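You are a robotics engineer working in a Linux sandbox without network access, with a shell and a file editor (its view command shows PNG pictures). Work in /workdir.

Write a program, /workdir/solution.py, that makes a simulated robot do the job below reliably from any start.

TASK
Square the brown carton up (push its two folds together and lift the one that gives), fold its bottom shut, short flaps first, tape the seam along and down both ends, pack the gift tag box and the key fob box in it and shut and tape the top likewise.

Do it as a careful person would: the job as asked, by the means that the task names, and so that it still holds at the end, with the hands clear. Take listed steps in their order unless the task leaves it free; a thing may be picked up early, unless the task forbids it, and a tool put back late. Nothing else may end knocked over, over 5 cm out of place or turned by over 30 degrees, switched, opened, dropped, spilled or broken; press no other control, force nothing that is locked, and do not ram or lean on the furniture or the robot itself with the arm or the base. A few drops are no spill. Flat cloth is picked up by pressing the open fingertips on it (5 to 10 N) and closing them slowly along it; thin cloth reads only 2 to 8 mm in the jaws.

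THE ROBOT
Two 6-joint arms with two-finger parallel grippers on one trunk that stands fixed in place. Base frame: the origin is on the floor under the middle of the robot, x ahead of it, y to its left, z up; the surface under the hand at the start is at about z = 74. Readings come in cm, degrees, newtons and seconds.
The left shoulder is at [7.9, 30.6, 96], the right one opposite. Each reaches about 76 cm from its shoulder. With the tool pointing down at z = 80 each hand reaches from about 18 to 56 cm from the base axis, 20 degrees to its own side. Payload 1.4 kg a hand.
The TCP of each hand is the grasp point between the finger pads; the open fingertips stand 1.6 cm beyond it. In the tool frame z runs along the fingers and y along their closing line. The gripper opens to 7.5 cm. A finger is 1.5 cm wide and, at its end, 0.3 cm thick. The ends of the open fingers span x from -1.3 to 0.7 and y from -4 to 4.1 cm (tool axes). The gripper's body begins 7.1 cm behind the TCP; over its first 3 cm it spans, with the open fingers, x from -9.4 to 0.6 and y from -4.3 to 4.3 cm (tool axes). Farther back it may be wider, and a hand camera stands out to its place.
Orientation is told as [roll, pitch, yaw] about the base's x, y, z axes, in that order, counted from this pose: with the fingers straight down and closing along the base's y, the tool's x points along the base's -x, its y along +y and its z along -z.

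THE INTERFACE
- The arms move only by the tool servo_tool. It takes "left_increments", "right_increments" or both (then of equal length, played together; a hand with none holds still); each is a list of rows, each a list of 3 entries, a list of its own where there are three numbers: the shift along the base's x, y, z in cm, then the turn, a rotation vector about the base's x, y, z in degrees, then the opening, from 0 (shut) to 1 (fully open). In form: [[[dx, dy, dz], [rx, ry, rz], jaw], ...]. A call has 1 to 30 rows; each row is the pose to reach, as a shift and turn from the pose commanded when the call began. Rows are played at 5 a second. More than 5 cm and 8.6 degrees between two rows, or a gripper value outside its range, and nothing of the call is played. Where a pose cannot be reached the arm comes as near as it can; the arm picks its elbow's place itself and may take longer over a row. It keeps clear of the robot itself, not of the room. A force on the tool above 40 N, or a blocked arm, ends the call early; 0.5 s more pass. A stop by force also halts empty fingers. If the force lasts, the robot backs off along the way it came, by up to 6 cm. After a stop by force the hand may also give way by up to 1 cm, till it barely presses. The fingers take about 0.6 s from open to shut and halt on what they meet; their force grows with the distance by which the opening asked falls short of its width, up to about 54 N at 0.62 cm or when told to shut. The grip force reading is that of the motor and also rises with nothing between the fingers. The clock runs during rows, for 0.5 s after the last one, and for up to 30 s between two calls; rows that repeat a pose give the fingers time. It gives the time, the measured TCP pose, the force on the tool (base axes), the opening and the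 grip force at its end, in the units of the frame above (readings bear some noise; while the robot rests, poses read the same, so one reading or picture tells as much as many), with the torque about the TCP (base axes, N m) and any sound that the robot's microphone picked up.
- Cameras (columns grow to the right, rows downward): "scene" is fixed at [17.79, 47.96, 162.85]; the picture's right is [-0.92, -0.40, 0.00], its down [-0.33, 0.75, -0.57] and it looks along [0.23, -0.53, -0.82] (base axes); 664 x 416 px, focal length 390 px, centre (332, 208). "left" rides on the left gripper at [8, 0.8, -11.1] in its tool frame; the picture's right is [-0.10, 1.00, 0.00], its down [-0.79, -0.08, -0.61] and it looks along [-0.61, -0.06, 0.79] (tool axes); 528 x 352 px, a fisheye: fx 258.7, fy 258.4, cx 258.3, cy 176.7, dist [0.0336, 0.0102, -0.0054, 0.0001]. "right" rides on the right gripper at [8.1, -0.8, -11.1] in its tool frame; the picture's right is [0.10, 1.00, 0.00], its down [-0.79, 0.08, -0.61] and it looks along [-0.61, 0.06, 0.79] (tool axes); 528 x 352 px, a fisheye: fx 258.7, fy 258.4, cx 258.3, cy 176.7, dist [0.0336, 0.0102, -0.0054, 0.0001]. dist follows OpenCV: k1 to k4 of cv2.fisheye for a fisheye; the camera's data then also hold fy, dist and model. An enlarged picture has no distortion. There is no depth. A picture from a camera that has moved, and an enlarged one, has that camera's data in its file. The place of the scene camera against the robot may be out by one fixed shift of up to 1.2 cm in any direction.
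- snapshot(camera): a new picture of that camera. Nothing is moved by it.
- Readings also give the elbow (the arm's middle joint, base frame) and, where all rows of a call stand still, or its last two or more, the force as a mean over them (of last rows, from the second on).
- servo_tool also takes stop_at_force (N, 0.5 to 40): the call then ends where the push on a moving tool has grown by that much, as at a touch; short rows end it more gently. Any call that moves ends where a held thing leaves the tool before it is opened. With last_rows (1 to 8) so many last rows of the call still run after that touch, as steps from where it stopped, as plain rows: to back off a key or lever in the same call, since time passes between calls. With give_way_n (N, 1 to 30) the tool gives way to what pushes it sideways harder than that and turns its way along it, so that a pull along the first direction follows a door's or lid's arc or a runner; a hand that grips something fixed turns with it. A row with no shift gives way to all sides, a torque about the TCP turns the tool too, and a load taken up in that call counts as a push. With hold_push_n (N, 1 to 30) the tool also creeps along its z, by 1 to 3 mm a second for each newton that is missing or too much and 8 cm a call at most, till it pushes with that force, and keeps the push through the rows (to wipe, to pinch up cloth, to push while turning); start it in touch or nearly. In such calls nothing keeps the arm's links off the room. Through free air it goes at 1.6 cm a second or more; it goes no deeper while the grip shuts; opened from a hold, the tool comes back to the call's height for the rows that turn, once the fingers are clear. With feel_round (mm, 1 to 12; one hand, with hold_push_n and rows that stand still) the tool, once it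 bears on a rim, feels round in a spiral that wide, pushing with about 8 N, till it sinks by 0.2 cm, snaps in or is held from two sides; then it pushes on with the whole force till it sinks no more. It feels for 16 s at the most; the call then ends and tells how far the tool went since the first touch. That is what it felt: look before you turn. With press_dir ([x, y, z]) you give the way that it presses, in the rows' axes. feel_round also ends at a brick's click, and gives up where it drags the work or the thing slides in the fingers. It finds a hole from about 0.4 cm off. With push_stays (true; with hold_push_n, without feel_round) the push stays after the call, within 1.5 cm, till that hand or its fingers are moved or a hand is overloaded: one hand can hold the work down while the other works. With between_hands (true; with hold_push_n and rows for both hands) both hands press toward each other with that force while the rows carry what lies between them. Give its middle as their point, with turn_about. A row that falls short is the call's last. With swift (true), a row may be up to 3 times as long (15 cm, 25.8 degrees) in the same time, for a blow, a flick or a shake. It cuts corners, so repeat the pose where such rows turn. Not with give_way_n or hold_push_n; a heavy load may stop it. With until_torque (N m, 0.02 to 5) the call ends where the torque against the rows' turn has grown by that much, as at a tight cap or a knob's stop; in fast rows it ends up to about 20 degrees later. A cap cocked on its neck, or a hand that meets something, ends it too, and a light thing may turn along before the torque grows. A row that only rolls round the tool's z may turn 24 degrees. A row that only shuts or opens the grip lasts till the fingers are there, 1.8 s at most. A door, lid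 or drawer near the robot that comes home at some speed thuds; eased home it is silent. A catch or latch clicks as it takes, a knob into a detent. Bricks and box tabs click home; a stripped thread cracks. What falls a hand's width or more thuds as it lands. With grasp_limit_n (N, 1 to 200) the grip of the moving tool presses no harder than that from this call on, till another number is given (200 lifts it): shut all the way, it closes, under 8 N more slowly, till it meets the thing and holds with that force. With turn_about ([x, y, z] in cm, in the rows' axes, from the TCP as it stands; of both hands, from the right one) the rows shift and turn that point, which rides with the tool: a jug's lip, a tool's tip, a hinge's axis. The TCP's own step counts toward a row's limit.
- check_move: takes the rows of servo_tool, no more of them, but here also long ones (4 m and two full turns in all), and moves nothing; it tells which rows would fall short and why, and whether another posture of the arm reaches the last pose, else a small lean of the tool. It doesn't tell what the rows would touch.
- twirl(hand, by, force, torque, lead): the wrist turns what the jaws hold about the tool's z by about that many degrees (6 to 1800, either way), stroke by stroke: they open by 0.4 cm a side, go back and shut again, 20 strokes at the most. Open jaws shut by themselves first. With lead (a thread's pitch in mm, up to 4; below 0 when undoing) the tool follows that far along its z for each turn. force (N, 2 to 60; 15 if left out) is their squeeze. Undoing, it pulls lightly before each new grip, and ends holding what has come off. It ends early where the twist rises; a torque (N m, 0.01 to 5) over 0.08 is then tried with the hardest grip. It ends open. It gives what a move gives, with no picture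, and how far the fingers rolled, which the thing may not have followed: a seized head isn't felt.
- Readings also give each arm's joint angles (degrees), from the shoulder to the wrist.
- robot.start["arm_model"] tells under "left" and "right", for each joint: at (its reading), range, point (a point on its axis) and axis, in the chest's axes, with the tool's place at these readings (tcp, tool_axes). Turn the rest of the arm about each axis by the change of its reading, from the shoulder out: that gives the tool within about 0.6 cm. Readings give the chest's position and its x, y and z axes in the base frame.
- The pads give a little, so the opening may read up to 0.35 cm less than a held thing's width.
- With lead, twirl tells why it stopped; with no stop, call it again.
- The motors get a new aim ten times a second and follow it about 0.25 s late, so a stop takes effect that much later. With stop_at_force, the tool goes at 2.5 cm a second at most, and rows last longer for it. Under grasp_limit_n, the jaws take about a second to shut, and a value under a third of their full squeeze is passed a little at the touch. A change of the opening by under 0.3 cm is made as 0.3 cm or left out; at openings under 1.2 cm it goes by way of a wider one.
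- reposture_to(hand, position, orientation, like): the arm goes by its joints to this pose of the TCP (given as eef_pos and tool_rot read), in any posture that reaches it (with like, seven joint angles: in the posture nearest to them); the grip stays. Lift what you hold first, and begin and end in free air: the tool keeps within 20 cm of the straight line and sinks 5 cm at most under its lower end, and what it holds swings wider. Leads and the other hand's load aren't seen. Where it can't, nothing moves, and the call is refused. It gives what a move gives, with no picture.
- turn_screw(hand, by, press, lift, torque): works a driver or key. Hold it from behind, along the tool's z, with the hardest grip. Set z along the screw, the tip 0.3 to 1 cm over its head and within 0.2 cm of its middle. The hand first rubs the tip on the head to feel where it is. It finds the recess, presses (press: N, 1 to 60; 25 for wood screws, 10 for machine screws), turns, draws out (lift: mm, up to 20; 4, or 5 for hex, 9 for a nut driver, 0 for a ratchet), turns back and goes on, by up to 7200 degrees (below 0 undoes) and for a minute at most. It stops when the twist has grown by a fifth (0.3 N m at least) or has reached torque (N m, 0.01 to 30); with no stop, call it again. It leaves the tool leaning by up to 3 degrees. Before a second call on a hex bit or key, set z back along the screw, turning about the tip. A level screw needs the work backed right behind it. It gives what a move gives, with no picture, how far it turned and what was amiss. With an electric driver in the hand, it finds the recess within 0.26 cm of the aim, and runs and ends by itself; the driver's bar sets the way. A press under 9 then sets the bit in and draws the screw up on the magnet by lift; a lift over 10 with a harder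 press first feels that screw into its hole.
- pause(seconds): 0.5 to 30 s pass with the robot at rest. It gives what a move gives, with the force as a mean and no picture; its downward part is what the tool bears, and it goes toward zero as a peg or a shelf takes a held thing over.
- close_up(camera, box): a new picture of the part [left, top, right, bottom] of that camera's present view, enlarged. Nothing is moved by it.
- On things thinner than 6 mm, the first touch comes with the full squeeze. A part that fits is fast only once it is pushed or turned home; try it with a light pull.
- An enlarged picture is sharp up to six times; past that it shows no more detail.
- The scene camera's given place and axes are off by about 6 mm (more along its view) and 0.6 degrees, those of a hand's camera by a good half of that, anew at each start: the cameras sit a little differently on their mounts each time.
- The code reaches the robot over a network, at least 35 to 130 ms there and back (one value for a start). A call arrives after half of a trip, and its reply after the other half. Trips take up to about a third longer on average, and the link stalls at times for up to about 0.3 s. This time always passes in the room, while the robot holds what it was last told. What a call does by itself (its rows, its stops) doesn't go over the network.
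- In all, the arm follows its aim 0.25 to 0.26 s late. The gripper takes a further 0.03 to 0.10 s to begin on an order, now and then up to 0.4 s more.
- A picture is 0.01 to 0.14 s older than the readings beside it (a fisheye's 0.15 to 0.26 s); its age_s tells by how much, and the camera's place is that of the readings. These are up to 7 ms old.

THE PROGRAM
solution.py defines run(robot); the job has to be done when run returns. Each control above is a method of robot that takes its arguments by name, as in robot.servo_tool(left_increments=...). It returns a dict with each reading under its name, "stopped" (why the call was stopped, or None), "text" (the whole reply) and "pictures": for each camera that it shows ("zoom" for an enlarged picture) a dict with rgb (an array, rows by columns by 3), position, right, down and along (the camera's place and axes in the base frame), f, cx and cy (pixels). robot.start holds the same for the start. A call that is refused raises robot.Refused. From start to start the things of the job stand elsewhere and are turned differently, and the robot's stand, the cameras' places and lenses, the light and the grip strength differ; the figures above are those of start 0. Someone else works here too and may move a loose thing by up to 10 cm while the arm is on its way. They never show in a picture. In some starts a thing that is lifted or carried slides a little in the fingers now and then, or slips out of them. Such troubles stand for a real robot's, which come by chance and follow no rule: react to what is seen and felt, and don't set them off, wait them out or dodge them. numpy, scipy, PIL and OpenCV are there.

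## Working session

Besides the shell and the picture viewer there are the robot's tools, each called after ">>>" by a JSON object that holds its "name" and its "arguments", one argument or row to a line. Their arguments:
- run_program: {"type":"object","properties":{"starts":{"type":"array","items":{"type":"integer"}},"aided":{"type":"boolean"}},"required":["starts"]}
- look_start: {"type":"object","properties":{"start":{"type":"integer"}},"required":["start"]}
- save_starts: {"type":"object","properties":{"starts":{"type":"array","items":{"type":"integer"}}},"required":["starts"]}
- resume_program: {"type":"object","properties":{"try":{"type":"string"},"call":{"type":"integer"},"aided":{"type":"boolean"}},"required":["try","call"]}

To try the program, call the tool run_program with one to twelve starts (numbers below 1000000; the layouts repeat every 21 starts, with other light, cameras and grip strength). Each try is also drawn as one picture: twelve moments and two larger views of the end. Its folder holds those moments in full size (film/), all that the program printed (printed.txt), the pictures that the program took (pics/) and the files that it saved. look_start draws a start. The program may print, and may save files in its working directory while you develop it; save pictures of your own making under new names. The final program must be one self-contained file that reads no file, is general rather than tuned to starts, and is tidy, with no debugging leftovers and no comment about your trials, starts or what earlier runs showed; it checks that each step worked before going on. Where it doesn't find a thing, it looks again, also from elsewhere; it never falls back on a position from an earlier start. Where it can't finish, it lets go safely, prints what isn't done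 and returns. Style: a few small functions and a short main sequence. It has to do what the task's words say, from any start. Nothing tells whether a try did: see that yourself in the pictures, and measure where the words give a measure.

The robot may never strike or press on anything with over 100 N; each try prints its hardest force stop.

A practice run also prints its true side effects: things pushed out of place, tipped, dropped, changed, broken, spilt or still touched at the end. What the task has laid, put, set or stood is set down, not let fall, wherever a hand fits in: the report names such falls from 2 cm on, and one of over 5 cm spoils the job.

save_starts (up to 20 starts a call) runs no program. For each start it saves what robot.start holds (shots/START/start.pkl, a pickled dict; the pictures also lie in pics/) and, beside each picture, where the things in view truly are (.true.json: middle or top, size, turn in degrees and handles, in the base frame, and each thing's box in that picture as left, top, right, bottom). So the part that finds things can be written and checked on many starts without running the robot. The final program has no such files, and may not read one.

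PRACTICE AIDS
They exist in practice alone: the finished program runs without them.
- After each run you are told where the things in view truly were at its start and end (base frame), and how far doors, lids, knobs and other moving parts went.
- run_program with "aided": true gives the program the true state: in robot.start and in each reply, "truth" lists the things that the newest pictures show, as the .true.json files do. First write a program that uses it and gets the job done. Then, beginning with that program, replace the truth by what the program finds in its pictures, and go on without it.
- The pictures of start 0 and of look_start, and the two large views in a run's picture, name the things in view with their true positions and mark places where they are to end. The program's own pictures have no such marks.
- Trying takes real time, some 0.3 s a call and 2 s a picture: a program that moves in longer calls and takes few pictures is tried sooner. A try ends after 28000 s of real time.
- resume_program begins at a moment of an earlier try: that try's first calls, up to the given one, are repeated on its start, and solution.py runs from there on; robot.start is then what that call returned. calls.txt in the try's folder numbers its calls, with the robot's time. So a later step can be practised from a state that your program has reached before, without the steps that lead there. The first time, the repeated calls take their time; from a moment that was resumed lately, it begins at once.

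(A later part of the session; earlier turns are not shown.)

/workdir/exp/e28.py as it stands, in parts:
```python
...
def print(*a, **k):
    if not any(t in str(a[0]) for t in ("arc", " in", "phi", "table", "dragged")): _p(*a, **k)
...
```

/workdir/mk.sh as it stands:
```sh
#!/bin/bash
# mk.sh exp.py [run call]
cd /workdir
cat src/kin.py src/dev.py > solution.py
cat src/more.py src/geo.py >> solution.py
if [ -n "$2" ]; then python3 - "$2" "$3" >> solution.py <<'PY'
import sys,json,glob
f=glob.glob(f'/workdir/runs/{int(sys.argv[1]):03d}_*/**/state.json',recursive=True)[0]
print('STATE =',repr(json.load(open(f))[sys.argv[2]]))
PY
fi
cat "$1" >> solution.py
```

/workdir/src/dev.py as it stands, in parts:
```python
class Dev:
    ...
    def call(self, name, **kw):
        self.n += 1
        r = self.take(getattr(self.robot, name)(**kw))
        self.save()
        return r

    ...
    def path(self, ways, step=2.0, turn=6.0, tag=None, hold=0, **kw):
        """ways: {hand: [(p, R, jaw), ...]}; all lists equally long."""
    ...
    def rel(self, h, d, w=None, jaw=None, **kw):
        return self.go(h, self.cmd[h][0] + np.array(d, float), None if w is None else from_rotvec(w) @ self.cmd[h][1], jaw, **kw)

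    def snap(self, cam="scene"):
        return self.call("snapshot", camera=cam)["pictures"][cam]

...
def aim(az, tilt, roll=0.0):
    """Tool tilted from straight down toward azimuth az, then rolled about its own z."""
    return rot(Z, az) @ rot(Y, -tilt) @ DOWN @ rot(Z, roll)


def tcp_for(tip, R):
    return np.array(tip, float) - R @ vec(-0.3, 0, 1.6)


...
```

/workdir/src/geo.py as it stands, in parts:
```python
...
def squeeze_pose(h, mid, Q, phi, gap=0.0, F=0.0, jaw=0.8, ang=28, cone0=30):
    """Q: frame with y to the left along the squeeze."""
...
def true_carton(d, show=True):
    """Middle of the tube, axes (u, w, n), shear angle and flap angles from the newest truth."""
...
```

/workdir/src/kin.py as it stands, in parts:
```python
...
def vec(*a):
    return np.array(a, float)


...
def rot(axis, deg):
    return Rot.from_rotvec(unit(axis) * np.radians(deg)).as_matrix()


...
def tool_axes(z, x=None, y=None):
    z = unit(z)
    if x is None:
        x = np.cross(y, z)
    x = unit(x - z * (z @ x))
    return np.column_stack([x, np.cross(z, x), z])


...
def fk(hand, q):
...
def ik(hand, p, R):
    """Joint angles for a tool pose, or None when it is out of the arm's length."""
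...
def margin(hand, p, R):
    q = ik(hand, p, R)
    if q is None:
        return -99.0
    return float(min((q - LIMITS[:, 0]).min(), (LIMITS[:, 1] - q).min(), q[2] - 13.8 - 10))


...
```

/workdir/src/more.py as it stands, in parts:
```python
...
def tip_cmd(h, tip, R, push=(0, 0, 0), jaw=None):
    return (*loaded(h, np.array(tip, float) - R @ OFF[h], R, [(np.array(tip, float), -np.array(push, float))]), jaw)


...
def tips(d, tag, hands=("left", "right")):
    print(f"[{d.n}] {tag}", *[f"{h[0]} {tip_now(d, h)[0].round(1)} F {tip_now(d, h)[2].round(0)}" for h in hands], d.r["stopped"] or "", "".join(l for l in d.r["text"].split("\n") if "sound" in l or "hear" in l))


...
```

```bash
cd /workdir
cat tmp/lib.py; cat tmp/search.py; cat > tmp/s2.py <<'E'
exec(open('/workdir/tmp/lib.py').read())
def pose(h, mid, phi, ang, half=11.35):
    s = 1 if h == "left" else -1
    a = np.radians(ang)
    R = rot(Y, phi) @ tool_axes(vec(np.sin(a), -s * np.cos(a), 0), x=vec(np.cos(a), s * np.sin(a), 0))
    return mid + Y*s*half - R @ vec(-0.6, 0, 1.6), R
for half in (11.35, 7.85):
 for ang in (0, 6, 12):
  for x in (38, 42, 46, 50):
    for z in (82, 90):
        ms = [margin("left", *pose("left", vec(x,0,z), c, ang, half)) for c in range(-30, 211, 10)]
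        print(half, ang, x, z, " ".join(f"{m:3.0f}" if m > 0 else "  ." for m in ms))
print(" "*14, " ".join(f"{c:3d}" for c in range(-30, 211, 10)))
E
python3 tmp/s2.py
```

```text
exec(open('/workdir/src/kin.py').read()+open('/workdir/src/dev.py').read()+open('/workdir/src/more.py').read()+open('/workdir/src/geo.py').read())
exec(open('/workdir/src/kin.py').read())
import itertools,sys
ROLLER=vec(23.55,-3.35,0)
def ikv(hand,P,R):
    # P (n,3), one R
    w=P-R@vec(4.4,0,16.63)-base_of(hand)
    q1=np.arctan2(w[:,1],w[:,0]); c,s=np.cos(q1),np.sin(q1)
    A=lambda v:np.stack([c*v[0]+s*v[1],-s*v[0]+c*v[1],v[2]+0*c],1)
    z,y=A(R[:,2]),A(R[:,1]); r=np.hypot(w[:,0],w[:,1])
    q5=-np.arcsin(np.clip(z[:,1],-1,1)); pit=np.arctan2(-z[:,2],z[:,0])
    by=np.stack([np.sin(q5)*np.cos(pit),np.cos(q5),-np.sin(q5)*np.sin(pit)],1); bz=np.stack([np.sin(pit),0*pit,np.cos(pit)],1)
    q6=np.arctan2((y*bz).sum(1),(y*by).sum(1))
    j0=r-7.4*np.cos(pit)-2; j2=w[:,2]+7.4*np.sin(pit)
    d=np.hypot(j0,j2); a,b=26.4,np.hypot(24.5,6)
    ok=(d<a+b)&(d>8)
    q2=np.arctan2(j0,j2)-np.arccos(np.clip((a*a+d*d-b*b)/(2*a*d),-1,1))
    q3=np.pi-np.arccos(np.clip((a*a+b*b-d*d)/(2*a*b),-1,1))+np.arctan2(6,24.5)
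    q=np.degrees(np.stack([q1,q2,q3,pit-q2-q3+np.pi/2,q5,q6],1)); q[:,3]=(q[:,3]+180)%360-180
    m=np.minimum((q-LIMITS[:,0]).min(1),(LIMITS[:,1]-q).min(1)); m=np.minimum(m,q[:,2]-23.8)
    m=np.minimum(m,(r-12)*3)
    return np.where(ok,m,-99),q
def gun_axes(u,alpha):
    a=np.radians(alpha); xg,yg=-np.cos(a)*u-np.sin(a)*Z,-np.sin(a)*u+np.cos(a)*Z
    return np.column_stack([xg,yg,np.cross(xg,yg)])
if __name__=='__main__':
    G=np.array([[x,y,0] for x in np.arange(36,66,2.) for y in np.arange(-46,20,2.)])
    path=[(-12.5,-5.5,85),(-12.5,1.2,85),(-6,1.2,70),(0,1.2,50),(12.5,1.2,45),(12.5,-5.5,40),(12.5,-5.5,25)]
    for flip in (0,1):
      for beta in (-45,-30,-15,0,15,30,45,60,75):
        gR=aim0=rot(Y,-beta)@DOWN@rot(Z,180*flip); gp=vec(3,0,-0.7)
        res=[]
        for az in range(0,360,15):
            u=rot(Z,az)@X; ms=[]
            for top in (84.5,92):
                m=np.full(len(G),99.)
                for s,h,al in path:
                    A=gun_axes(u,al); m=np.minimum(m,ikv('right',G+u*s+Z*(top+h)+A@(gp-ROLLER),A@gR)[0])
                ms.append(m)
            res.append((az,ms[0].max(),G[ms[0].argmax()][:2],ms[1].max(),G[ms[1].argmax()][:2],np.minimum(*ms).max(),G[np.minimum(*ms).argmax()][:2]))
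        b=max(res,key=lambda r:r[1]); c=max(res,key=lambda r:r[3]); e=max(res,key=lambda r:r[5])
        print('flip',flip,'beta',beta,'low: az',b[0],round(b[1]),b[2],'| high: az',c[0],round(c[3]),c[4],'| both az',e[0],round(e[5]),e[6],'| az ok high',[r[0] for r in res if r[3]>5])
11.35 0 38 82   .   .   .   .   .   .   .   .   .   .   .   .   .   .   .   .   .   .   .   .   .   .   .   .   .
11.35 0 38 90   .   .   .   .   .   .   .   .   .   .   .   .   .   .   .   .   .   .   .   .   .   .   .   .   .
11.35 0 42 82   .   .   .   .   .   .   .   .   .   .   .   .   .   .   .   .   .   .   .   .   .   .   .   .   .
11.35 0 42 90   .   .   .   .   .   .   .   .   .   .   .   .   .   .   .   .   .   .   .   .   .   .   .   .   .
11.35 0 46 82   .   .   .   .   .   .   .   .   .   .   .   .   .   .   .   .   .   .   .   .   .   .   .   .   .
11.35 0 46 90   .   .   .   .   .   .   .   .   .   .   .   .   .   .   .   .   .   .   .   .   .   .   .   .   .
11.35 0 50 82   .   .   .   .   .   .   .   .   .   .   .   .   .   .   .   .   .   .   .   .   .   .   .   .   .
11.35 0 50 90   .   .   .   .   .   .   .   .   .   .   .   .   .   .   .   .   .   .   .   .   .   .   .   .   .
11.35 6 38 82   .   .   .   .   .   .   2   6   5   5   5   5   4   4   4   3   3   3   3   .   .   .   .   .   .
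11.35 6 38 90   .   .   .   .   .   6   6   6   5   5   5   5   4   4   4   3   3   3   .   .   .   .   .   .   .
11.35 6 42 82   .   .   .   .   .   .   6   5   5   5   5   4   4   4   4   3   3   3   .   .   .   .   .   .   .
11.35 6 42 90   .   .   .   .   3   6   6   5   5   5   5   4   4   4   4   3   3   1   .   .   .   .   .   .   .
11.35 6 46 82   .   .   .   .   .   5   5   5   5   5   5   4   4   4   4   3   3   .   .   .   .   .   .   .   .
11.35 6 46 90   .   .   .   .   6   5   5   5   5   5   5   4   4   4   4   3   3   .   .   .   .   .   .   .   .
11.35 6 50 82   .   .   .   .   5   5   5   5   5   5   5   4   4   4   4   4   1   .   .   .   .   .   .   .   .
11.35 6 50 90   .   .   .   5   5   5   5   5   5   5   5   4   4   4   4   4   .   .   .   .   .   .   .   .   .
11.35 12 38 82   .   .   .   .   .   .   1  13  12  12  11  11  10  10   9   9   9   8   1   .   .   .   .   .   .
11.35 12 38 90   .   .   .   .   .   8  13  13  12  12  11  11  10  10   9   9   9   3   .   .   .   .   .   .   .
11.35 12 42 82   .   .   .   .   .   .  12  12  12  12  11  11  10  10   9   9   9   5   .   .   .   .   .   .   .
11.35 12 42 90   .   .   .   .   1  13  13  12  12  12  11  11  10  10   9   9   7   .   .   .   .   .   .   .   .
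11.35 12 46 82   .   .   .   .   .   7  12  12  12  11  11  11  10  10   9   9   8   .   .   .   .   .   .   .   .
11.35 12 46 90   .   .   .   .   8  13  12  12  12  11  11  11  10  10   9   9   .   .   .   .   .   .   .   .   .
11.35 12 50 82   .   .   .   .   3  12  12  12  12  11  11  11  10  10   9   9   .   .   .   .   .   .   .   .   .
11.35 12 50 90   .   .   .   2  12  12  12  12  12  11  11  11  10  10   9   0   .   .   .   .   .   .   .   .   .
7.85 0 38 82   .   .   .   .   .   .   .   .   .   .   .   .   .   .   .   .   .   .   .   .   .   .   .   .   .
7.85 0 38 90   .   .   .   .   .   .   .   .   .   .   .   1   2   3   4   4   4   4   4   3   2   1   0   .   .
7.85 0 42 82   .   .   .   .   .   .   .   .   .   .   .   .   .   .   .   .   .   .   .   .   .   .   .   .   .
7.85 0 42 90   .   .   .   .   .   .   .   1   3   5   4   4   4   4   4   4   4   4   4   4   4   4   4   4   .
7.85 0 46 82   .   .   .   .   .   .   .   .   .   .   0   2   3   4   3   3   3   3   3   3   3   3   3   3   .
7.85 0 46 90   .   0   1   2   3   4   4   4   4   4   4   4   4   4   3   3   3   3   3   3   3   3   3   3   .
7.85 0 50 82   .   .   .   .   0   1   3   3   3   3   3   3   3   3   3   3   3   3   3   3   3   3   3   3   .
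7.85 0 50 90   .   4   4   4   4   4   4   3   3   3   3   3   3   3   3   3   3   3   3   3   3   3   3   3   .
7.85 6 38 82   .   .   .   .   .   .   .   .   5  11  10   9   8   7   6   5   4   2   1   0   .   .   .   .   .
7.85 6 38 90   .   .   .   .   .   .   8  12  12  11  10   9   8   7   6   5   4   2   1   0   .   .   .   .   .
7.85 6 42 82   .   .   .   .   .   .   .   7  11  10   9   8   7   6   5   4   3   2   1   0   .   .   .   .   .
7.85 6 42 90   .   .   .   .   .   7  12  11  11  10   9   8   7   6   5   4   3   2   1   0   .   .   .   .   .
7.85 6 46 82   .   .   .   .   .   1   9  10  10   9   8   8   7   6   5   4   3   2   1   0   .   .   .   .   .
7.85 6 46 90   .   .   .   .   6  11  11  10  10   9   8   8   7   6   5   4   3   2   1   0   .   .   .   .   .
7.85 6 50 82   .   .   .   .   2  10  10  10   9   8   8   7   6   5   5   4   3   2   1   0   .   .   .   .   .
7.85 6 50 90   .   .   .   6  11  10  10  10   9   8   8   7   6   5   5   4   3   2   1   0   .   .   .   .   .
7.85 12 38 82   .   .   .   .   .   .   .   4  16  17  16  14  13  12  10   9   7   6   5   4   .   .   .   .   .
7.85 12 38 90   .   .   .   .   .   2  14  20  19  17  16  14  13  12  10   9   7   6   5   1   .   .   .   .   .
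7.85 12 42 82   .   .   .   .   .   .   3  14  17  16  15  14  12  11  10   8   7   6   5   .   .   .   .   .   .
7.85 12 42 90   .   .   .   .   .  10  19  18  17  16  15  14  12  11  10   8   7   6   5   .   .   .   .   .   .
7.85 12 46 82   .   .   .   .   .   2  12  17  16  15  14  13  12  11  10   8   7   6   .   .   .   .   .   .   .
7.85 12 46 90   .   .   .   .   6  17  18  17  16  15  14  13  12  11  10   8   7   6   .   .   .   .   .   .   .
7.85 12 50 82   .   .   .   .   1  10  17  16  16  15  14  13  12  11   9   8   7   .   .   .   .   .   .   .   .
7.85 12 50 90   .   .   .   3  13  18  17  16  16  15  14  13  12  11   9   8   7   .   .   .   .   .   .   .   .
               -30 -20 -10   0  10  20  30  40  50  60  70  80  90 100 110 120 130 140 150 160 170 180 190 200 210
```

```bash
cd /workdir; cat > exp/e35.py <<'E'
SID = 13
def run(robot):
    d = Dev(robot)
    c = vec(43.3,-2.8,81.85)
    def both(p, phi, cone, ang=24, **k): return {h: [squeeze_pose(h, p, np.eye(3), phi, cone0=cone, ang=ang, **k)] for h in ("left", "right")}
    d.path(both(c, 0, 33, F=8), step=0.7)
    d.path(both(c, 0, 33, gap=.6), step=0.7)
    CONE, ANG, F = 31, 12, 6
    d.path(both(c, 0, CONE, ANG, gap=.6), step=0.7)
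    d.path(both(c, 0, CONE, ANG, F=F), step=0.7); true_carton(d)
    m2 = vec(44, 0, 0)
    for phi in (0, 15, 30, 45, 60, 75, 90):
        p = c + (m2 - c) * phi / 90; p[2] = 75.7 + 7.85 * np.cos(np.radians(phi)) + 12.65 * np.sin(np.radians(phi))
        d.path(both(p, phi, CONE, ANG, F=F), step=0.7, turn=4); tips(d, f"phi {phi}")
        if abs(true_carton(d)[2] - 90) > 10: return
    p[2] = 86.6
    d.path(both(p, 90, CONE, ANG, F=F), step=0.5); tips(d, "down"); true_carton(d)
    d.path(both(p, 90, CONE, ANG, gap=1.5), step=0.7); tips(d, "off")
    d.snap(); true_carton(d)
E
./mk.sh exp/e35.py 43 36
```

```text
(no output)
```

>>> {"name": "resume_program", "arguments": {
  "try": "runs/043_start13",
  "call": 36,
  "aided": true
}}

```text
start 13: the program ran to its end; ended at 111 s after 14 calls; force stops 0; side effects: none; picture: runs/056_start13/film.png
truly, at the start (base frame, cm): brown carton middle [45.3, -11.9, 74.2], turned -90.0 degrees; gift tag box middle [62.5, 8.4, 77.7], turned -69.0 degrees; brown carton inside top [40.9, -11.9, 81.8], turned -90.0 degrees; key fob box middle [48.1, 21.5, 77.0], turned -135.0 degrees; brown carton back bottom flap middle [36.4, -26.9, 75.1], turned to 0.0 degrees (shut 90.0, open 0.0); brown carton back wall middle [45.3, -26.9, 75.1], turned to 178.0 degrees (shut 90.0, open 0.0); brown carton back top flap middle [54.2, -27.0, 75.1], turned to 0.0 degrees (shut 90.0, open 0.0); blue tape gun middle [59.5, -46.9, 76.9], turned -22.0 degrees
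truly, at the end (base frame, cm): brown carton middle [36.1, 0.2, 86.6], turned -88.0 degrees; gift tag box middle [64.8, 18.5, 77.7], turned -91.0 degrees; brown carton inside top [43.8, 0.5, 91.1], turned -88.0 degrees; key fob box middle [62.5, 29.4, 77.0], turned -91.0 degrees; brown carton left wall middle [43.5, 11.2, 86.6], turned to 86.5 degrees (shut 90.0, open 0.0); brown carton right wall middle [44.1, -11.2, 86.6], turned to 86.5 degrees (shut 90.0, open 0.0); brown carton right top flap middle [44.1, -11.2, 78.2], turned to -0.0 degrees (shut 90.0, open 0.0); brown carton left bottom flap middle [43.5, 11.2, 95.1], turned to 0.0 degrees (shut 90.0, open 0.0); brown carton left top flap middle [43.5, 11.1, 78.2], turned to 1.3 degrees (shut 90.0, open 0.0); brown carton right bottom flap middle [44.1, -11.2, 95.1], turned to -0.0 degrees (shut 90.0, open 0.0); brown carton back wall middle [51.5, -0.2, 86.6], turned to 93.5 degrees (shut 90.0, open 0.0); brown carton back bottom flap middle [51.5, -0.2, 95.5], turned to 0.0 degrees (shut 90.0, open 0.0); brown carton back top flap middle [51.5, -0.2, 77.8], turned to -0.4 degrees (shut 90.0, open 0.0); brown carton front bottom flap middle [36.1, 0.2, 95.5], turned to 0.2 degrees (shut 90.0, open 0.0); brown carton front top flap middle [36.1, 0.2, 77.8], turned to 0.7 degrees (shut 90.0, open 0.0); blue tape gun middle [59.5, -46.9, 76.9], turned -22.0 degrees
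truly, parts that move: brown carton back bottom flap turns from 90 (shut) to 0 (open) degrees: 0 at the start, 0 to 0 on the way, 0 at the end; brown carton back wall turns from 90 (shut) to 0 (open) degrees: 178 at the start, 90.9 to 178 on the way, 93.5 at the end; brown carton back top flap turns from 90 (shut) to 0 (open) degrees: 0 at the start, -0.4 to 0 on the way, -0.4 at the end; brown carton left wall turns from 90 (shut) to 0 (open) degrees: 89.1 at the start, 86.4 to 89.1 on the way, 86.5 at the end; brown carton right wall turns from 90 (shut) to 0 (open) degrees: 89.1 at the start, 86.4 to 89.1 on the way, 86.5 at the end; brown carton right bottom flap turns from 90 (shut) to 0 (open) degrees: -0 at the start, -0 to -0 on the way, -0 at the end; brown carton left top flap turns from 90 (shut) to 0 (open) degrees: 1.3 at the start, 1.3 to 1.3 on the way, 1.3 at the end; brown carton left bottom flap turns from 90 (shut) to 0 (open) degrees: 0 at the start, 0 to 0 on the way, 0 at the end
   [40] carton [43.4 -2.8 81.9] u [ 0.02 -1.   -0.  ] w [ 1.    0.02 -0.  ] th 88.4 {} res 0.07 12
[41] phi 0 l [43.2  8.4 83. ] F [-1.  6.  0.] r [ 43.2 -14.1  83.3] F [ 0. -6.  1.]  
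   [41] carton [43.4 -2.8 83.1] u [ 0.02 -1.    0.01] w [ 1.    0.02 -0.02] th 88.2 {} res 0.06 12
[42] phi 15 l [43.3  8.8 85.9] F [ 1.  4. -0.] r [ 43.3 -13.7  86. ] F [ 0. -5. -0.]  
   [42] carton [43.4 -2.4 86. ] u [ 0.02 -1.   -0.  ] w [ 0.96  0.02 -0.28] th 88.2 {} res 0.07 12
[43] phi 30 l [43.3  9.2 88. ] F [ 1.  3. -1.] r [ 43.6 -13.3  88.4] F [-0. -6. -0.]  
   [43] carton [43.4 -2.  88.2] u [ 0.04 -1.    0.01] w [ 0.86  0.03 -0.51] th 87.0 {} res 0.05 12
[44] phi 45 l [43.4  9.7 89.7] F [ 0.  4. -1.] r [ 43.7 -12.9  90. ] F [-0. -6.  0.]  
   [44] carton [43.5 -1.6 90. ] u [ 0.04 -1.   -0.01] w [ 0.71  0.03 -0.71] th 87.0 {} res 0.05 12
[45] phi 60 l [43.6 10.2 90.1] F [ 0.  4. -1.] r [ 43.7 -12.3  90.3] F [ 1. -5. -0.]  
   [45] carton [43.6 -1.1 90.4] u [ 0.03 -1.   -0.02] w [ 0.5   0.03 -0.86] th 87.5 {} res 0.06 12
[46] phi 75 l [43.6 10.7 89.5] F [-0.  5. -0.] r [ 43.8 -11.8  89.6] F [ 0. -6. -0.]  
   [46] carton [43.7 -0.6 89.7] u [ 0.03 -1.   -0.04] w [ 0.27  0.05 -0.96] th 87.2 {} res 0.08 12
[47] phi 90 l [43.7 11.1 88.1] F [ 0.  4. -1.] r [ 43.7 -11.4  87.9] F [ 0. -5. -1.]  
   [47] carton [43.9 -0.2 88.2] u [ 0.01 -1.   -0.06] w [ 0.03  0.06 -1.  ] th 87.4 {} res 0.05 12
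[48] down l [43.7 11.1 86.8] F [ 0.  5. -0.] r [ 44.  -11.4  86.9] F [ 0. -6.  0.]  
   [48] carton [44.  -0.1 87.1] u [ 0.02 -1.   -0.04] w [ 0.    0.04 -1.  ] th 87.2 {} res 0.06 12
[49] off l [43.9 12.8 86.5] F [-0. -0.  0.] r [ 43.7 -12.8  86.4] F [ 0.  1. -0.]  
   [50] carton [43.8 -0.  86.6] u [ 0.03 -1.    0.  ] w [-0. -0. -1.] th 86.5 {} res 0.07 12
```

```bash
cd /workdir
cat > tmp/s3.py <<'E'
exec(open('/workdir/tmp/lib.py').read())
for az in (-90,-75,-60):
  for tilt in (25,35,45,60):
    R = aim(az, tilt)
    print(az, tilt, [ (round(margin("left", tcp_for(vec(44,y,z),R), R)), ) for y,z in ((13,98),(9,97),(6,92),(7.5,88))], ik("left", tcp_for(vec(44,9,97),R), R))
E
python3 tmp/s3.py
```

```text
-90 25 [(11,), (14,), (26,), (34,)] [-24.12  30.25  65.03  73.93  22.69  63.71]
-90 35 [(16,), (21,), (34,), (42,)] [-20.09  25.99  73.79  66.69  32.59  65.93]
-90 45 [(20,), (28,), (42,), (46,)] [-16.16  23.1   81.49  59.86  42.78  67.72]
-90 60 [(26,), (30,), (31,), (30,)] [-10.82  21.05  91.68  49.25  58.28  69.08]
-75 25 [(20,), (22,), (34,), (42,)] [-24.88  25.92  71.92  65.51  18.92  47.32]
-75 35 [(29,), (34,), (46,), (54,)] [-21.36  19.4   83.86  54.19  27.51  48.05]
-75 45 [(39,), (45,), (54,), (53,)] [-17.77  14.35  94.59  42.63  36.48  47.69]
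-75 60 [(34,), (38,), (41,), (39,)] [-12.65   9.42 109.53  22.26  50.1   43.66]
-60 25 [(26,), (29,), (40,), (48,)] [-25.98  22.79  76.83  59.24  13.68  31.46]
-60 35 [(39,), (43,), (55,), (63,)] [-23.32  14.66  90.92  45.1   20.04  31.39]
-60 45 [(52,), (57,), (64,), (58,)] [-20.51   8.13 103.57  30.64  26.72  30.23]
-60 60 [(46,), (51,), (49,), (43,)] [-16.3    1.66 120.84   6.11  36.75  25.54]
```

```bash
cd /workdir; cat > exp/e36.py <<'E'
SID = 13
def run(robot):
    d = Dev(robot)
    d.mem["sc"] = d.mem["sc"]
    c, A, th, fl = true_carton(d)
    S = {"left": 1, "right": -1}
    def at(f, r, tilt, jaw=0):
        a = np.radians(f)
        return {h: [tip_cmd(h, c + Y*s*(11 - r*np.sin(a) + .35*np.cos(a)) + Z*(4.7 + r*np.cos(a) + .35*np.sin(a)), aim(-90*s, tilt), jaw=jaw)] for h, s in S.items()}
    d.path({h: [(d.cmd[h][0] + Y*s*3 + Z*8, None, 0)] for h, s in S.items()})
    d.path(at(-25, 6.5, 55))
    for f, tilt in ((0,55),(20,55),(40,50),(60,45),(80,40),(90,35),(70,35),(50,35),(30,35),(10,35),(50,35),(90,35),(105,35),(120,32),(135,30),(110,32),(90,35),(70,35),(50,35),(30,40)):
        d.path(at(f, 5.5, tilt), step=1); tips(d, f"f {f}"); true_carton(d)
        if f == 135: d.snap()
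    d.snap()
E
./mk.sh exp/e36.py 56 50
```

```text
(no output)
```

>>> {"name": "resume_program", "arguments": {
  "try": "runs/056_start13",
  "call": 50,
  "aided": true
}}

```text
start 13: the program ran to its end; ended at 113 s after 1 calls; force stops 0; side effects: none; picture: runs/057_start13/film.png
truly, at the start (base frame, cm): brown carton middle [45.3, -11.9, 74.2], turned -90.0 degrees; gift tag box middle [62.5, 8.4, 77.7], turned -69.0 degrees; brown carton inside top [40.9, -11.9, 81.8], turned -90.0 degrees; key fob box middle [48.1, 21.5, 77.0], turned -135.0 degrees; brown carton back bottom flap middle [36.4, -26.9, 75.1], turned to 0.0 degrees (shut 90.0, open 0.0); brown carton back wall middle [45.3, -26.9, 75.1], turned to 178.0 degrees (shut 90.0, open 0.0); brown carton back top flap middle [54.2, -27.0, 75.1], turned to 0.0 degrees (shut 90.0, open 0.0); blue tape gun middle [59.5, -46.9, 76.9], turned -22.0 degrees
truly, at the end (base frame, cm): brown carton middle [36.1, 0.2, 86.6], turned -88.0 degrees; gift tag box middle [64.8, 18.5, 77.7], turned -91.0 degrees; brown carton inside top [43.8, 0.5, 91.1], turned -88.0 degrees; key fob box middle [62.5, 29.4, 77.0], turned -91.0 degrees; brown carton right wall middle [44.1, -11.2, 86.6], turned to 86.5 degrees (shut 90.0, open 0.0); brown carton left wall middle [43.5, 11.2, 86.6], turned to 86.5 degrees (shut 90.0, open 0.0); brown carton left bottom flap middle [43.5, 11.2, 95.1], turned to 0.0 degrees (shut 90.0, open 0.0); brown carton right bottom flap middle [44.1, -11.2, 95.1], turned to -0.0 degrees (shut 90.0, open 0.0); brown carton right top flap middle [44.1, -11.2, 78.2], turned to -0.0 degrees (shut 90.0, open 0.0); brown carton left top flap middle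 [43.5, 11.1, 78.2], turned to 1.3 degrees (shut 90.0, open 0.0); brown carton back wall middle [51.5, -0.2, 86.6], turned to 93.5 degrees (shut 90.0, open 0.0); brown carton back bottom flap middle [51.5, -0.2, 95.5], turned to 0.0 degrees (shut 90.0, open 0.0); brown carton front bottom flap middle [36.1, 0.2, 95.5], turned to 0.2 degrees (shut 90.0, open 0.0); brown carton back top flap middle [51.5, -0.2, 77.8], turned to -0.4 degrees (shut 90.0, open 0.0); brown carton front top flap middle [36.1, 0.2, 77.8], turned to 0.7 degrees (shut 90.0, open 0.0); blue tape gun middle [59.5, -46.9, 76.9], turned -22.0 degrees
truly, parts that move: brown carton back bottom flap turns from 90 (shut) to 0 (open) degrees: 0 at the start, 0 to 0 on the way, 0 at the end; brown carton back wall turns from 90 (shut) to 0 (open) degrees: 178 at the start, 90.9 to 178 on the way, 93.5 at the end; brown carton back top flap turns from 90 (shut) to 0 (open) degrees: 0 at the start, -0.4 to 0 on the way, -0.4 at the end; brown carton left wall turns from 90 (shut) to 0 (open) degrees: 89.1 at the start, 86.4 to 89.1 on the way, 86.5 at the end; brown carton right wall turns from 90 (shut) to 0 (open) degrees: 89.1 at the start, 86.4 to 89.1 on the way, 86.5 at the end; brown carton right bottom flap turns from 90 (shut) to 0 (open) degrees: -0 at the start, -0 to -0 on the way, -0 at the end; brown carton left top flap turns from 90 (shut) to 0 (open) degrees: 1.3 at the start, 1.3 to 1.3 on the way, 1.3 at the end; brown carton left bottom flap turns from 90 (shut) to 0 (open) degrees: 0 at the start, 0 to 0 on the way, 0 at the end
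   [50] carton [43.8 -0.  86.6] u [ 0.03 -1.    0.  ] w [-0. -0. -1.] th 86.5 {} res 0.07 12
SHORT 51 ['left hand out of reach, approached as far as the arm can: row 3 (row 3: joint 4 at its end (1 is at the shoulder); short by 1.0 cm and 0.0 degrees)', 'right hand out of reach, approached as far as the arm can: row 3 (row 3: joint 4 at its end (1 is at the shoulder); short by 1.0 cm and 1.0 degrees)']
```

```bash
cd /workdir; cat > pr.sh <<'E'
#!/bin/bash
cd /workdir; cat $(ls -d runs/* | tail -1)/printed.txt | sed 's/ u \[[^]]*\] w \[[^]]*\]//; s/ res .*//' | cut -c1-${2:-200} | head -${1:-60}
E
chmod +x pr.sh; ./pr.sh 24
```

```text
   [50] carton [43.8 -0.  86.6] th 86.5 {}
SHORT 51 ['left hand out of reach, approached as far as the arm can: row 3 (row 3: joint 4 at its end (1 is at the shoulder); short by 1.0 cm and 0.0 degrees)', 'right hand out of reach, approached as
```

```bash
cd /workdir; cat >> src/more.py <<'E'


def glide(d, goals, **kw):
    """Joint-space move to the command poses {hand: (p, R, jaw)}."""
    ways = {}
    for h, g in goals.items():
        q0, q1 = ik(h, *d.cmd[h]), ik(h, g[0], g[1])
        ways[h] = [(*fk(h, q0 + (q1 - q0) * t)[:2], g[2] if len(g) > 2 else None) for t in np.linspace(0, 1, 7)[1:]]
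    return d.path(ways, **{"step": 3, "turn": 8, **kw})
E
python3 - <<'E'
s=open('/workdir/exp/e36.py').read()
s=s.replace('''    d.path({h: [(d.cmd[h][0] + Y*s*3 + Z*8, None, 0)] for h, s in S.items()})
    d.path(at(-25, 6.5, 55))''','''    d.path({h: [(d.cmd[h][0] + Y*s*3, None, 0)] for h, s in S.items()})
    glide(d, {h: w[0] for h, w in at(-40, 7, 55).items()})''')
open('/workdir/exp/e36.py','w').write(s)
E
./mk.sh exp/e36.py 56 50
```

```text
(no output)
```

>>> {"name": "resume_program", "arguments": {
  "try": "runs/056_start13",
  "call": 50,
  "aided": true
}}

```text
start 13: the program ran to its end; ended at 136 s after 24 calls; force stops 0; side effects: none; picture: runs/058_start13/film.png
truly, at the start (base frame, cm): brown carton middle [45.3, -11.9, 74.2], turned -90.0 degrees; gift tag box middle [62.5, 8.4, 77.7], turned -69.0 degrees; brown carton inside top [40.9, -11.9, 81.8], turned -90.0 degrees; key fob box middle [48.1, 21.5, 77.0], turned -135.0 degrees; brown carton back bottom flap middle [36.4, -26.9, 75.1], turned to 0.0 degrees (shut 90.0, open 0.0); brown carton back wall middle [45.3, -26.9, 75.1], turned to 178.0 degrees (shut 90.0, open 0.0); brown carton back top flap middle [54.2, -27.0, 75.1], turned to 0.0 degrees (shut 90.0, open 0.0); blue tape gun middle [59.5, -46.9, 76.9], turned -22.0 degrees
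truly, at the end (base frame, cm): brown carton middle [36.1, -0.1, 86.6], turned -89.0 degrees; gift tag box middle [64.8, 18.5, 77.7], turned -91.0 degrees; key fob box middle [62.5, 29.4, 77.0], turned -91.0 degrees; brown carton right bottom flap middle [44.1, -8.1, 93.2], turned to 60.1 degrees (shut 90.0, open 0.0); brown carton left bottom flap middle [43.4, 7.7, 93.3], turned to 58.3 degrees (shut 90.0, open 0.0); brown carton right wall middle [44.1, -11.4, 86.6], turned to 87.2 degrees (shut 90.0, open 0.0); brown carton left wall middle [43.5, 10.9, 86.6], turned to 87.2 degrees (shut 90.0, open 0.0); brown carton back bottom flap middle [51.5, -0.4, 95.5], turned to -1.5 degrees (shut 90.0, open 0.0); brown carton front bottom flap middle [36.0, -0.1, 95.5], turned to -1.5 degrees (shut 90.0, open 0.0); brown carton back wall middle [51.4, -0.4, 86.6], turned to 92.8 degrees (shut 90.0, open 0.0); brown carton right top flap middle [44.0, -11.4, 78.2], turned to -0.0 degrees (shut 90.0, open 0.0); brown carton left top flap middle [43.5, 10.8, 78.2], turned to 1.3 degrees (shut 90.0, open 0.0); brown carton back top flap middle [51.4, -0.4, 77.8], turned to 1.4 degrees (shut 90.0, open 0.0); brown carton front top flap middle [36.2, -0.1, 77.8], turned to 1.1 degrees (shut 90.0, open 0.0); leaflet middle [86.3, -10.6, 87.3], turned -100.0 degrees
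truly, parts that move: brown carton back bottom flap turns from 90 (shut) to 0 (open) degrees: 0 at the start, -3.6 to 0 on the way, -1.5 at the end; brown carton back wall turns from 90 (shut) to 0 (open) degrees: 178 at the start, 92.6 to 178 on the way, 92.8 at the end; brown carton back top flap turns from 90 (shut) to 0 (open) degrees: 0 at the start, -0.4 to 4.9 on the way, 1.4 at the end; brown carton left wall turns from 90 (shut) to 0 (open) degrees: 86.5 at the start, 84.3 to 87.4 on the way, 87.2 at the end; brown carton right wall turns from 90 (shut) to 0 (open) degrees: 86.5 at the start, 84.3 to 87.4 on the way, 87.2 at the end; brown carton right top flap turns from 90 (shut) to 0 (open) degrees: -0 at the start, -0 to -0 on the way, -0 at the end; brown carton left bottom flap turns from 90 (shut) to 0 (open) degrees: 0 at the start, 0 to 114 on the way, 58.3 at the end; brown carton left top flap turns from 90 (shut) to 0 (open) degrees: 1.3 at the start, 1.3 to 1.3 on the way, 1.3 at the end
 res 0.07 12
[61] f 30 l [43.9  8.7 95.9] F [ 0. -0. -1.] r [44.  -8.7 95.9] F [ 1.  0. -1.]  
   [61] carton [43.4 -0.2 86.6] u [ 0.04 -1.    0.  ] w [-0. -0. -1.] th 84.3 {'RBF': 34.6, 'LBF': 30.3} res 0.08 12
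[62] f 10 l [43.9 10.3 96.6] F [ 0. -1. -1.] r [ 43.7 -10.3  96.7] F [ 0.  0. -1.]  
   [62] carton [43.4 -0.2 86.6] u [ 0.04 -1.   -0.  ] w [-0.  0. -1.] th 84.3 {'RBF': 30.0, 'LBF': 28.5} res 0.06 12
[63] f 50 l [43.7  7.4 95.6] F [-1.  1.  2.] r [43.9 -7.5 95.7] F [-0. -2.  2.]  
   [63] carton [43.4 -0.2 86.6] u [ 0.04 -1.   -0.  ] w [-0. -0. -1.] th 84.3 {'RBF': 42.6, 'LBF': 39.3} res 0.06 12
[64] f 90 l [44.4  5.8 93.8] F [-1.  3.  7.] r [44.4 -6.1 93.9] F [-1. -4.  8.]  
   [64] carton [44.1 -0.3 86.6] u [ 0.03 -1.    0.  ] w [-0. -0. -1.] th 85.8 {'FBF': -2.7, 'RBF': 66.0, 'BBF': -3.6, 'BTF': 4.4, 'LBF': 61.9} res 0.05 12
[65] f 105 l [44.6  5.3 92. ] F [-1.  2.  5.] r [44.4 -5.7 92.4] F [-1. -3.  7.]  
   [65] carton [44.2 -0.2 86.6] u [ 0.03 -1.    0.  ] w [ 0. -0. -1.] th 87.4 {'RBF': 85.1, 'BTF': 4.9, 'LBF': 85.0} res 0.05 12
[66] f 120 l [44.4  5.4 90.6] F [-0.  0.  4.] r [44.3 -5.2 90.5] F [-0.  0.  4.]  
   [66] carton [44.  -0.2 86.6] u [ 0.03 -1.   -0.  ] w [ 0.  0. -1.] th 87.4 {'RBF': 105.6, 'BTF': 3.4, 'LBF': 100.9} res 0.06 12
[67] f 135 l [44.6  5.7 89.5] F [-0. -1.  4.] r [44.5 -5.5 89.4] F [-0.  1.  4.]  
   [67] carton [44.  -0.2 86.6] u [ 0.03 -1.   -0.  ] w [-0.  0. -1.] th 87.4 {'RBF': 116.7, 'BTF': 3.3, 'LBF': 114.0} res 0.08 12
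[69] f 110 l [44.3  5.2 90.6] F [-0. -0.  2.] r [44.2 -5.2 90.6] F [-0.  0.  2.]  
   [69] carton [44.  -0.2 86.6] u [ 0.03 -1.   -0.  ] w [-0.  0. -1.] th 87.4 {'RBF': 105.0, 'BTF': 3.2, 'LBF': 101.4} res 0.08 12
[70] f 90 l [44.1  5.2 91.8] F [ 1. -1. -0.] r [44.1 -5.  91.9] F [ 0.  1. -0.]  
   [70] carton [43.8 -0.2 86.6] u [ 0.02 -1.   -0.  ] w [ 0.  0. -1.] th 87.4 {'RBF': 92.4, 'LBF': 88.4} res 0.06 12
[71] f 70 l [43.9  5.8 93.5] F [ 1. -1. -1.] r [43.9 -5.6 93.5] F [ 0.  1. -1.]  
   [71] carton [43.8 -0.3 86.6] u [ 0.03 -1.   -0.  ] w [ 0.  0. -1.] th 87.2 {'RBF': 75.0, 'LBF': 68.5} res 0.06 12
[72] f 50 l [43.7  7.1 94.7] F [ 0. -1. -2.] r [43.7 -6.9 94.6] F [ 0.  1. -2.]  
   [72] carton [43.8 -0.2 86.6] u [ 0.03 -1.    0.  ] w [ 0. -0. -1.] th 87.2 {'RBF': 60.1, 'LBF': 58.3} res 0.07 12
[73] f 30 l [43.8  8.6 96. ] F [ 0. -0. -1.] r [43.9 -8.5 96.1] F [ 0.  0. -0.]  
   [73] carton [43.8 -0.2 86.6] u [ 0.03 -1.    0.  ] w [ 0. -0. -1.] th 87.2 {'RBF': 60.1, 'LBF': 58.3} res 0.07 12
```

```bash
cd /workdir; ./pr.sh 24
```

```text
   [50] carton [43.8 -0.  86.6] th 86.5 {}
[53] f 0 l [43.7 11.4 96.7] F [ 0. -0. -0.] r [ 43.8 -11.5  96.9] F [-1. -1.  1.]  
   [53] carton [43.8 -0.1 86.6] th 85.8 {}
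[54] f 20 l [44.2 10.5 96.3] F [0. 3. 1.] r [ 44.1 -10.6  96.3] F [-0. -3.  1.]  
   [54] carton [43.8 -0.1 86.6] th 85.7 {'RBF': 9.6, 'LBF': 9.5}
[55] f 40 l [44.4  9.4 95.8] F [0. 4. 2.] r [44.3 -9.6 95.8] F [-1. -6.  3.]  
   [55] carton [43.8 -0.1 86.6] th 85.7 {'RBF': 21.1, 'LBF': 20.9}
[56] f 60 l [44.3  7.8 94.9] F [0. 4. 3.] r [44.4 -8.  94.8] F [ 0. -4.  3.]  
   [56] carton [43.8 -0.1 86.6] th 85.7 {'RBF': 43.7, 'LBF': 40.4}
[57] f 80 l [44.5  6.9 94. ] F [-1.  5.  6.] r [44.6 -7.3 93.9] F [-0. -5.  6.]  
   [57] carton [43.9 -0.1 86.6] th 85.7 {'RBF': 57.1, 'BBF': -2.2, 'LBF': 54.5}
[58] f 90 l [44.5  6.6 93.5] F [-1.  4.  7.] r [44.6 -7.  93.5] F [-1. -6.  8.]  
   [58] carton [44.  -0.1 86.6] th 85.8 {'FBF': -2.6, 'RBF': 63.1, 'BBF': -3.1, 'LBF': 60.5}
[59] f 70 l [44.2  6.9 94.3] F [-0.  3.  3.] r [44.2 -7.2 94.3] F [ 0. -3.  3.]  
   [59] carton [43.6 -0.1 86.6] th 86.0 {'RBF': 54.8, 'LBF': 52.2}
[60] f 50 l [44.   7.5 95.1] F [ 1.  1. -0.] r [44.1 -7.7 95.3] F [ 0. -2.  1.]  
   [60] carton [43.5 -0.1 86.6] th 85.3 {'RBF': 44.5, 'LBF': 42.3}
[61] f 30 l [43.9  8.7 95.9] F [ 0. -0. -1.] r [44.  -8.7 95.9] F [ 1.  0. -1.]  
   [61] carton [43.4 -0.2 86.6] th 84.3 {'RBF': 34.6, 'LBF': 30.3}
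[62] f 10 l [43.9 10.3 96.6] F [ 0. -1. -1.] r [ 43.7 -10.3  96.7] F [ 0.  0. -1.]  
   [62] carton [43.4 -0.2 86.6] th 84.3 {'RBF': 30.0, 'LBF': 28.5}
[63] f 50 l [43.7  7.4 95.6] F [-1.  1.  2.] r [43.9 -7.5 95.7] F [-0. -2.  2.]  
   [63] carton [43.4 -0.2 86.6] th 84.3 {'RBF': 42.6, 'LBF': 39.3}
[64] f 90 l [44.4  5.8 93.8] F [-1.  3.  7.] r [44.4 -6.1 93.9] F [-1. -4.  8.]  
```

```bash
cd /workdir
cat > exp/e37.py <<'E'
SID = 13
def run(robot):
    d = Dev(robot)
    c, A, th, fl = true_carton(d)
    S = {"left": 1, "right": -1}
    def at(f, r, tilt, jaw=0):
        a = np.radians(f)
        return {h: [tip_cmd(h, c + Y*s*(11 - r*np.sin(a) + .35*np.cos(a)) + Z*(4.7 + r*np.cos(a) + .35*np.sin(a)), aim(-90*s, tilt), jaw=jaw)] for h, s in S.items()}
    def cyc(fs, wait=0):
        for f, r, tilt in fs: d.path(at(f, r, tilt), step=1)
        tips(d, f"deep"); true_carton(d)
        if wait: d.call("pause", seconds=wait); tips(d, "waited")
        for f, r, tilt in fs[-2::-1] + [(40, 5.5, 35)]: d.path(at(f, r, tilt), step=1)
        true_carton(d)
    A1 = [(90,5.5,35),(135,5.5,30)]
    cyc(A1); cyc(A1); cyc(A1, 30)
    A2 = [(90,5.5,30),(135,5.5,22),(155,6,18)]
    cyc(A2); cyc(A2)
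    A3 = [(90,5.5,30),(135,5.5,20),(170,6.5,14)]
    cyc(A3)
    d.call("pause", seconds=30); d.snap(); true_carton(d)
E
./mk.sh exp/e37.py 58 73
```

```text
(no output)
```

>>> {"name": "resume_program", "arguments": {
  "try": "runs/058_start13",
  "call": 73,
  "aided": true
}}

```text
start 13: the program ran to its end; ended at 240 s after 33 calls; force stops 0; side effects: none; picture: runs/059_start13/film.png
truly, at the start (base frame, cm): brown carton middle [45.3, -11.9, 74.2], turned -90.0 degrees; gift tag box middle [62.5, 8.4, 77.7], turned -69.0 degrees; brown carton inside top [40.9, -11.9, 81.8], turned -90.0 degrees; key fob box middle [48.1, 21.5, 77.0], turned -135.0 degrees; brown carton back bottom flap middle [36.4, -26.9, 75.1], turned to 0.0 degrees (shut 90.0, open 0.0); brown carton back wall middle [45.3, -26.9, 75.1], turned to 178.0 degrees (shut 90.0, open 0.0); brown carton back top flap middle [54.2, -27.0, 75.1], turned to 0.0 degrees (shut 90.0, open 0.0); blue tape gun middle [59.5, -46.9, 76.9], turned -22.0 degrees
truly, at the end (base frame, cm): brown carton middle [36.2, -0.1, 86.6], turned -89.0 degrees; gift tag box middle [64.8, 18.5, 77.7], turned -91.0 degrees; brown carton inside top [43.9, 0.0, 91.1], turned -89.0 degrees; key fob box middle [62.5, 29.4, 77.0], turned -91.0 degrees; brown carton right bottom flap middle [44.2, -7.7, 91.1], turned to 93.1 degrees (shut 90.0, open 0.0); brown carton left bottom flap middle [43.6, 7.1, 91.1], turned to 93.2 degrees (shut 90.0, open 0.0); brown carton right wall middle [44.1, -11.5, 86.6], turned to 87.4 degrees (shut 90.0, open 0.0); brown carton left wall middle [43.6, 10.9, 86.6], turned to 87.4 degrees (shut 90.0, open 0.0); brown carton front bottom flap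 middle [36.1, -0.1, 95.5], turned to -1.4 degrees (shut 90.0, open 0.0); brown carton back bottom flap middle [51.6, -0.5, 95.5], turned to -1.4 degrees (shut 90.0, open 0.0); brown carton back wall middle [51.6, -0.5, 86.6], turned to 92.6 degrees (shut 90.0, open 0.0); brown carton right top flap middle [44.1, -11.5, 78.2], turned to -0.0 degrees (shut 90.0, open 0.0); brown carton left top flap middle [43.6, 10.8, 78.2], turned to 1.2 degrees (shut 90.0, open 0.0); brown carton front top flap middle [36.2, -0.1, 77.8], turned to 0.1 degrees (shut 90.0, open 0.0); brown carton back top flap middle [51.5, -0.5, 77.8], turned to 1.3 degrees (shut 90.0, open 0.0); leaflet middle [86.3, -10.6, 87.3], turned -100.0 degrees
truly, parts that move: brown carton back bottom flap turns from 90 (shut) to 0 (open) degrees: 0 at the start, -3.6 to 0 on the way, -1.4 at the end; brown carton back wall turns from 90 (shut) to 0 (open) degrees: 178 at the start, 92.5 to 178 on the way, 92.6 at the end; brown carton back top flap turns from 90 (shut) to 0 (open) degrees: 0 at the start, -0.4 to 4.9 on the way, 1.3 at the end; brown carton left wall turns from 90 (shut) to 0 (open) degrees: 86.5 at the start, 84.3 to 87.5 on the way, 87.4 at the end; brown carton right wall turns from 90 (shut) to 0 (open) degrees: 86.5 at the start, 84.3 to 87.5 on the way, 87.4 at the end; brown carton right top flap turns from 90 (shut) to 0 (open) degrees: -0 at the start, -0 to -0 on the way, -0 at the end; brown carton left bottom flap turns from 90 (shut) to 0 (open) degrees: 0 at the start, 0 to 154.4 on the way, 93.2 at the end; brown carton left top flap turns from 90 (shut) to 0 (open) degrees: 1.3 at the start, 1.2 to 1.3 on the way, 1.2 at the end
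   [73] carton [43.8 -0.2 86.6] u [ 0.03 -1.    0.  ] w [ 0. -0. -1.] th 87.2 {'RBF': 60.1, 'LBF': 58.3} res 0.07 12
[75] deep l [44.4  5.4 89.2] F [ 0. -1.  3.] r [44.5 -5.9 89.4] F [-0.  1.  4.]  
   [75] carton [43.8 -0.2 86.6] u [ 0.02 -1.   -0.  ] w [-0.  0. -1.] th 87.4 {'RBF': 118.8, 'LBF': 115.5} res 0.07 12
   [77] carton [43.8 -0.2 86.6] u [ 0.03 -1.    0.  ] w [-0. -0. -1.] th 87.2 {'RBF': 63.9, 'LBF': 61.8} res 0.07 12
[79] deep l [44.4  5.4 89.2] F [-0. -1.  3.] r [44.5 -6.  89.1] F [-0.  1.  4.]  
   [79] carton [43.9 -0.2 86.6] u [ 0.02 -1.   -0.  ] w [-0.  0. -1.] th 87.5 {'RBF': 121.3, 'LBF': 115.8} res 0.08 12
   [81] carton [43.8 -0.2 86.6] u [ 0.03 -1.    0.  ] w [-0. -0. -1.] th 87.1 {'RBF': 66.6, 'LBF': 63.9} res 0.06 12
[83] deep l [44.4  5.5 89.4] F [-0. -0.  4.] r [44.5 -6.1 89.1] F [-0.  1.  4.]  
   [83] carton [43.9 -0.2 86.6] u [ 0.02 -1.   -0.  ] w [-0.  0. -1.] th 87.4 {'RBF': 121.5, 'LBF': 114.2} res 0.07 12
[84] waited l [44.4  5.5 89.3] F [-0. -0.  4.] r [44.4 -6.  89. ] F [-0.  1.  3.]  
   [86] carton [43.8 -0.2 86.6] u [ 0.02 -1.   -0.  ] w [-0.  0. -1.] th 87.3 {'RBF': 73.7, 'LBF': 68.7} res 0.07 12
[89] deep l [44.4  6.3 87.2] F [-0. -2.  3.] r [44.4 -6.9 87.1] F [-0.  2.  3.]  
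   [89] carton [43.9 -0.2 86.6] u [ 0.02 -1.   -0.  ] w [-0.  0. -1.] th 87.4 {'RBF': 141.2, 'LBF': 136.7} res 0.08 12
   [92] carton [43.9 -0.2 86.6] u [ 0.02 -1.   -0.  ] w [ 0.  0. -1.] th 87.4 {'RBF': 78.1, 'LBF': 74.3} res 0.07 12
[95] deep l [44.4  6.3 86.9] F [-0. -2.  2.] r [44.4 -6.9 87.2] F [-0.  2.  3.]  
   [95] carton [43.9 -0.2 86.6] u [ 0.02 -1.   -0.  ] w [-0.  0. -1.] th 87.4 {'RBF': 141.4, 'LBF': 139.0} res 0.07 12
   [98] carton [43.9 -0.2 86.6] u [ 0.02 -1.   -0.  ] w [ 0.  0. -1.] th 87.4 {'RBF': 88.8, 'LBF': 77.3} res 0.07 12
[101] deep l [44.2  7.6 85.9] F [-0. -2.  2.] r [44.3 -8.1 85.8] F [-0.  2.  2.]  
   [101] carton [43.9 -0.3 86.6] u [ 0.02 -1.    0.  ] w [-0. -0. -1.] th 87.4 {'RBF': 156.7, 'LBF': 154.4} res 0.07 12
   [104] carton [43.9 -0.3 86.6] u [ 0.02 -1.    0.  ] w [ 0. -0. -1.] th 87.4 {'RBF': 93.1, 'LBF': 93.2} res 0.07 12
   [106] carton [43.9 -0.3 86.6] u [ 0.02 -1.    0.  ] w [ 0. -0. -1.] th 87.4 {'RBF': 93.1, 'LBF': 93.2} res 0.07 12
```

```bash
cd /workdir
cat > exp/e38.py <<'E'
SID = 13
def run(robot):
    d = Dev(robot)
    c, A, th, fl = true_carton(d)
    S = {"left": 1, "right": -1}
    def at(f, r, tilt, jaw=0):
        a = np.radians(f)
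        return {h: [tip_cmd(h, c + Y*s*(11 - r*np.sin(a) + .35*np.cos(a)) + Z*(4.7 + r*np.cos(a) + .35*np.sin(a)), aim(-90*s, tilt), jaw=jaw)] for h, s in S.items()}
    def cyc(fs, wait=0):
        for f, r, tilt in fs: d.path(at(f, r, tilt), step=1)
        for k in range(wait): d.call("pause", seconds=30)
        tips(d, f"deep {wait}"); true_carton(d)
        for f, r, tilt in fs[-2::-1] + [(30, 5.5, 35)]: d.path(at(f, r, tilt), step=1)
        true_carton(d)
    A1 = [(90,5.5,35),(114,5.5,35)]
    for w in (0,1,1,2,4): cyc(A1, w)
    d.call("pause", seconds=30); d.rel("left", Z*.1); true_carton(d)
E
./mk.sh exp/e38.py 58 73
```

```text
(no output)
```

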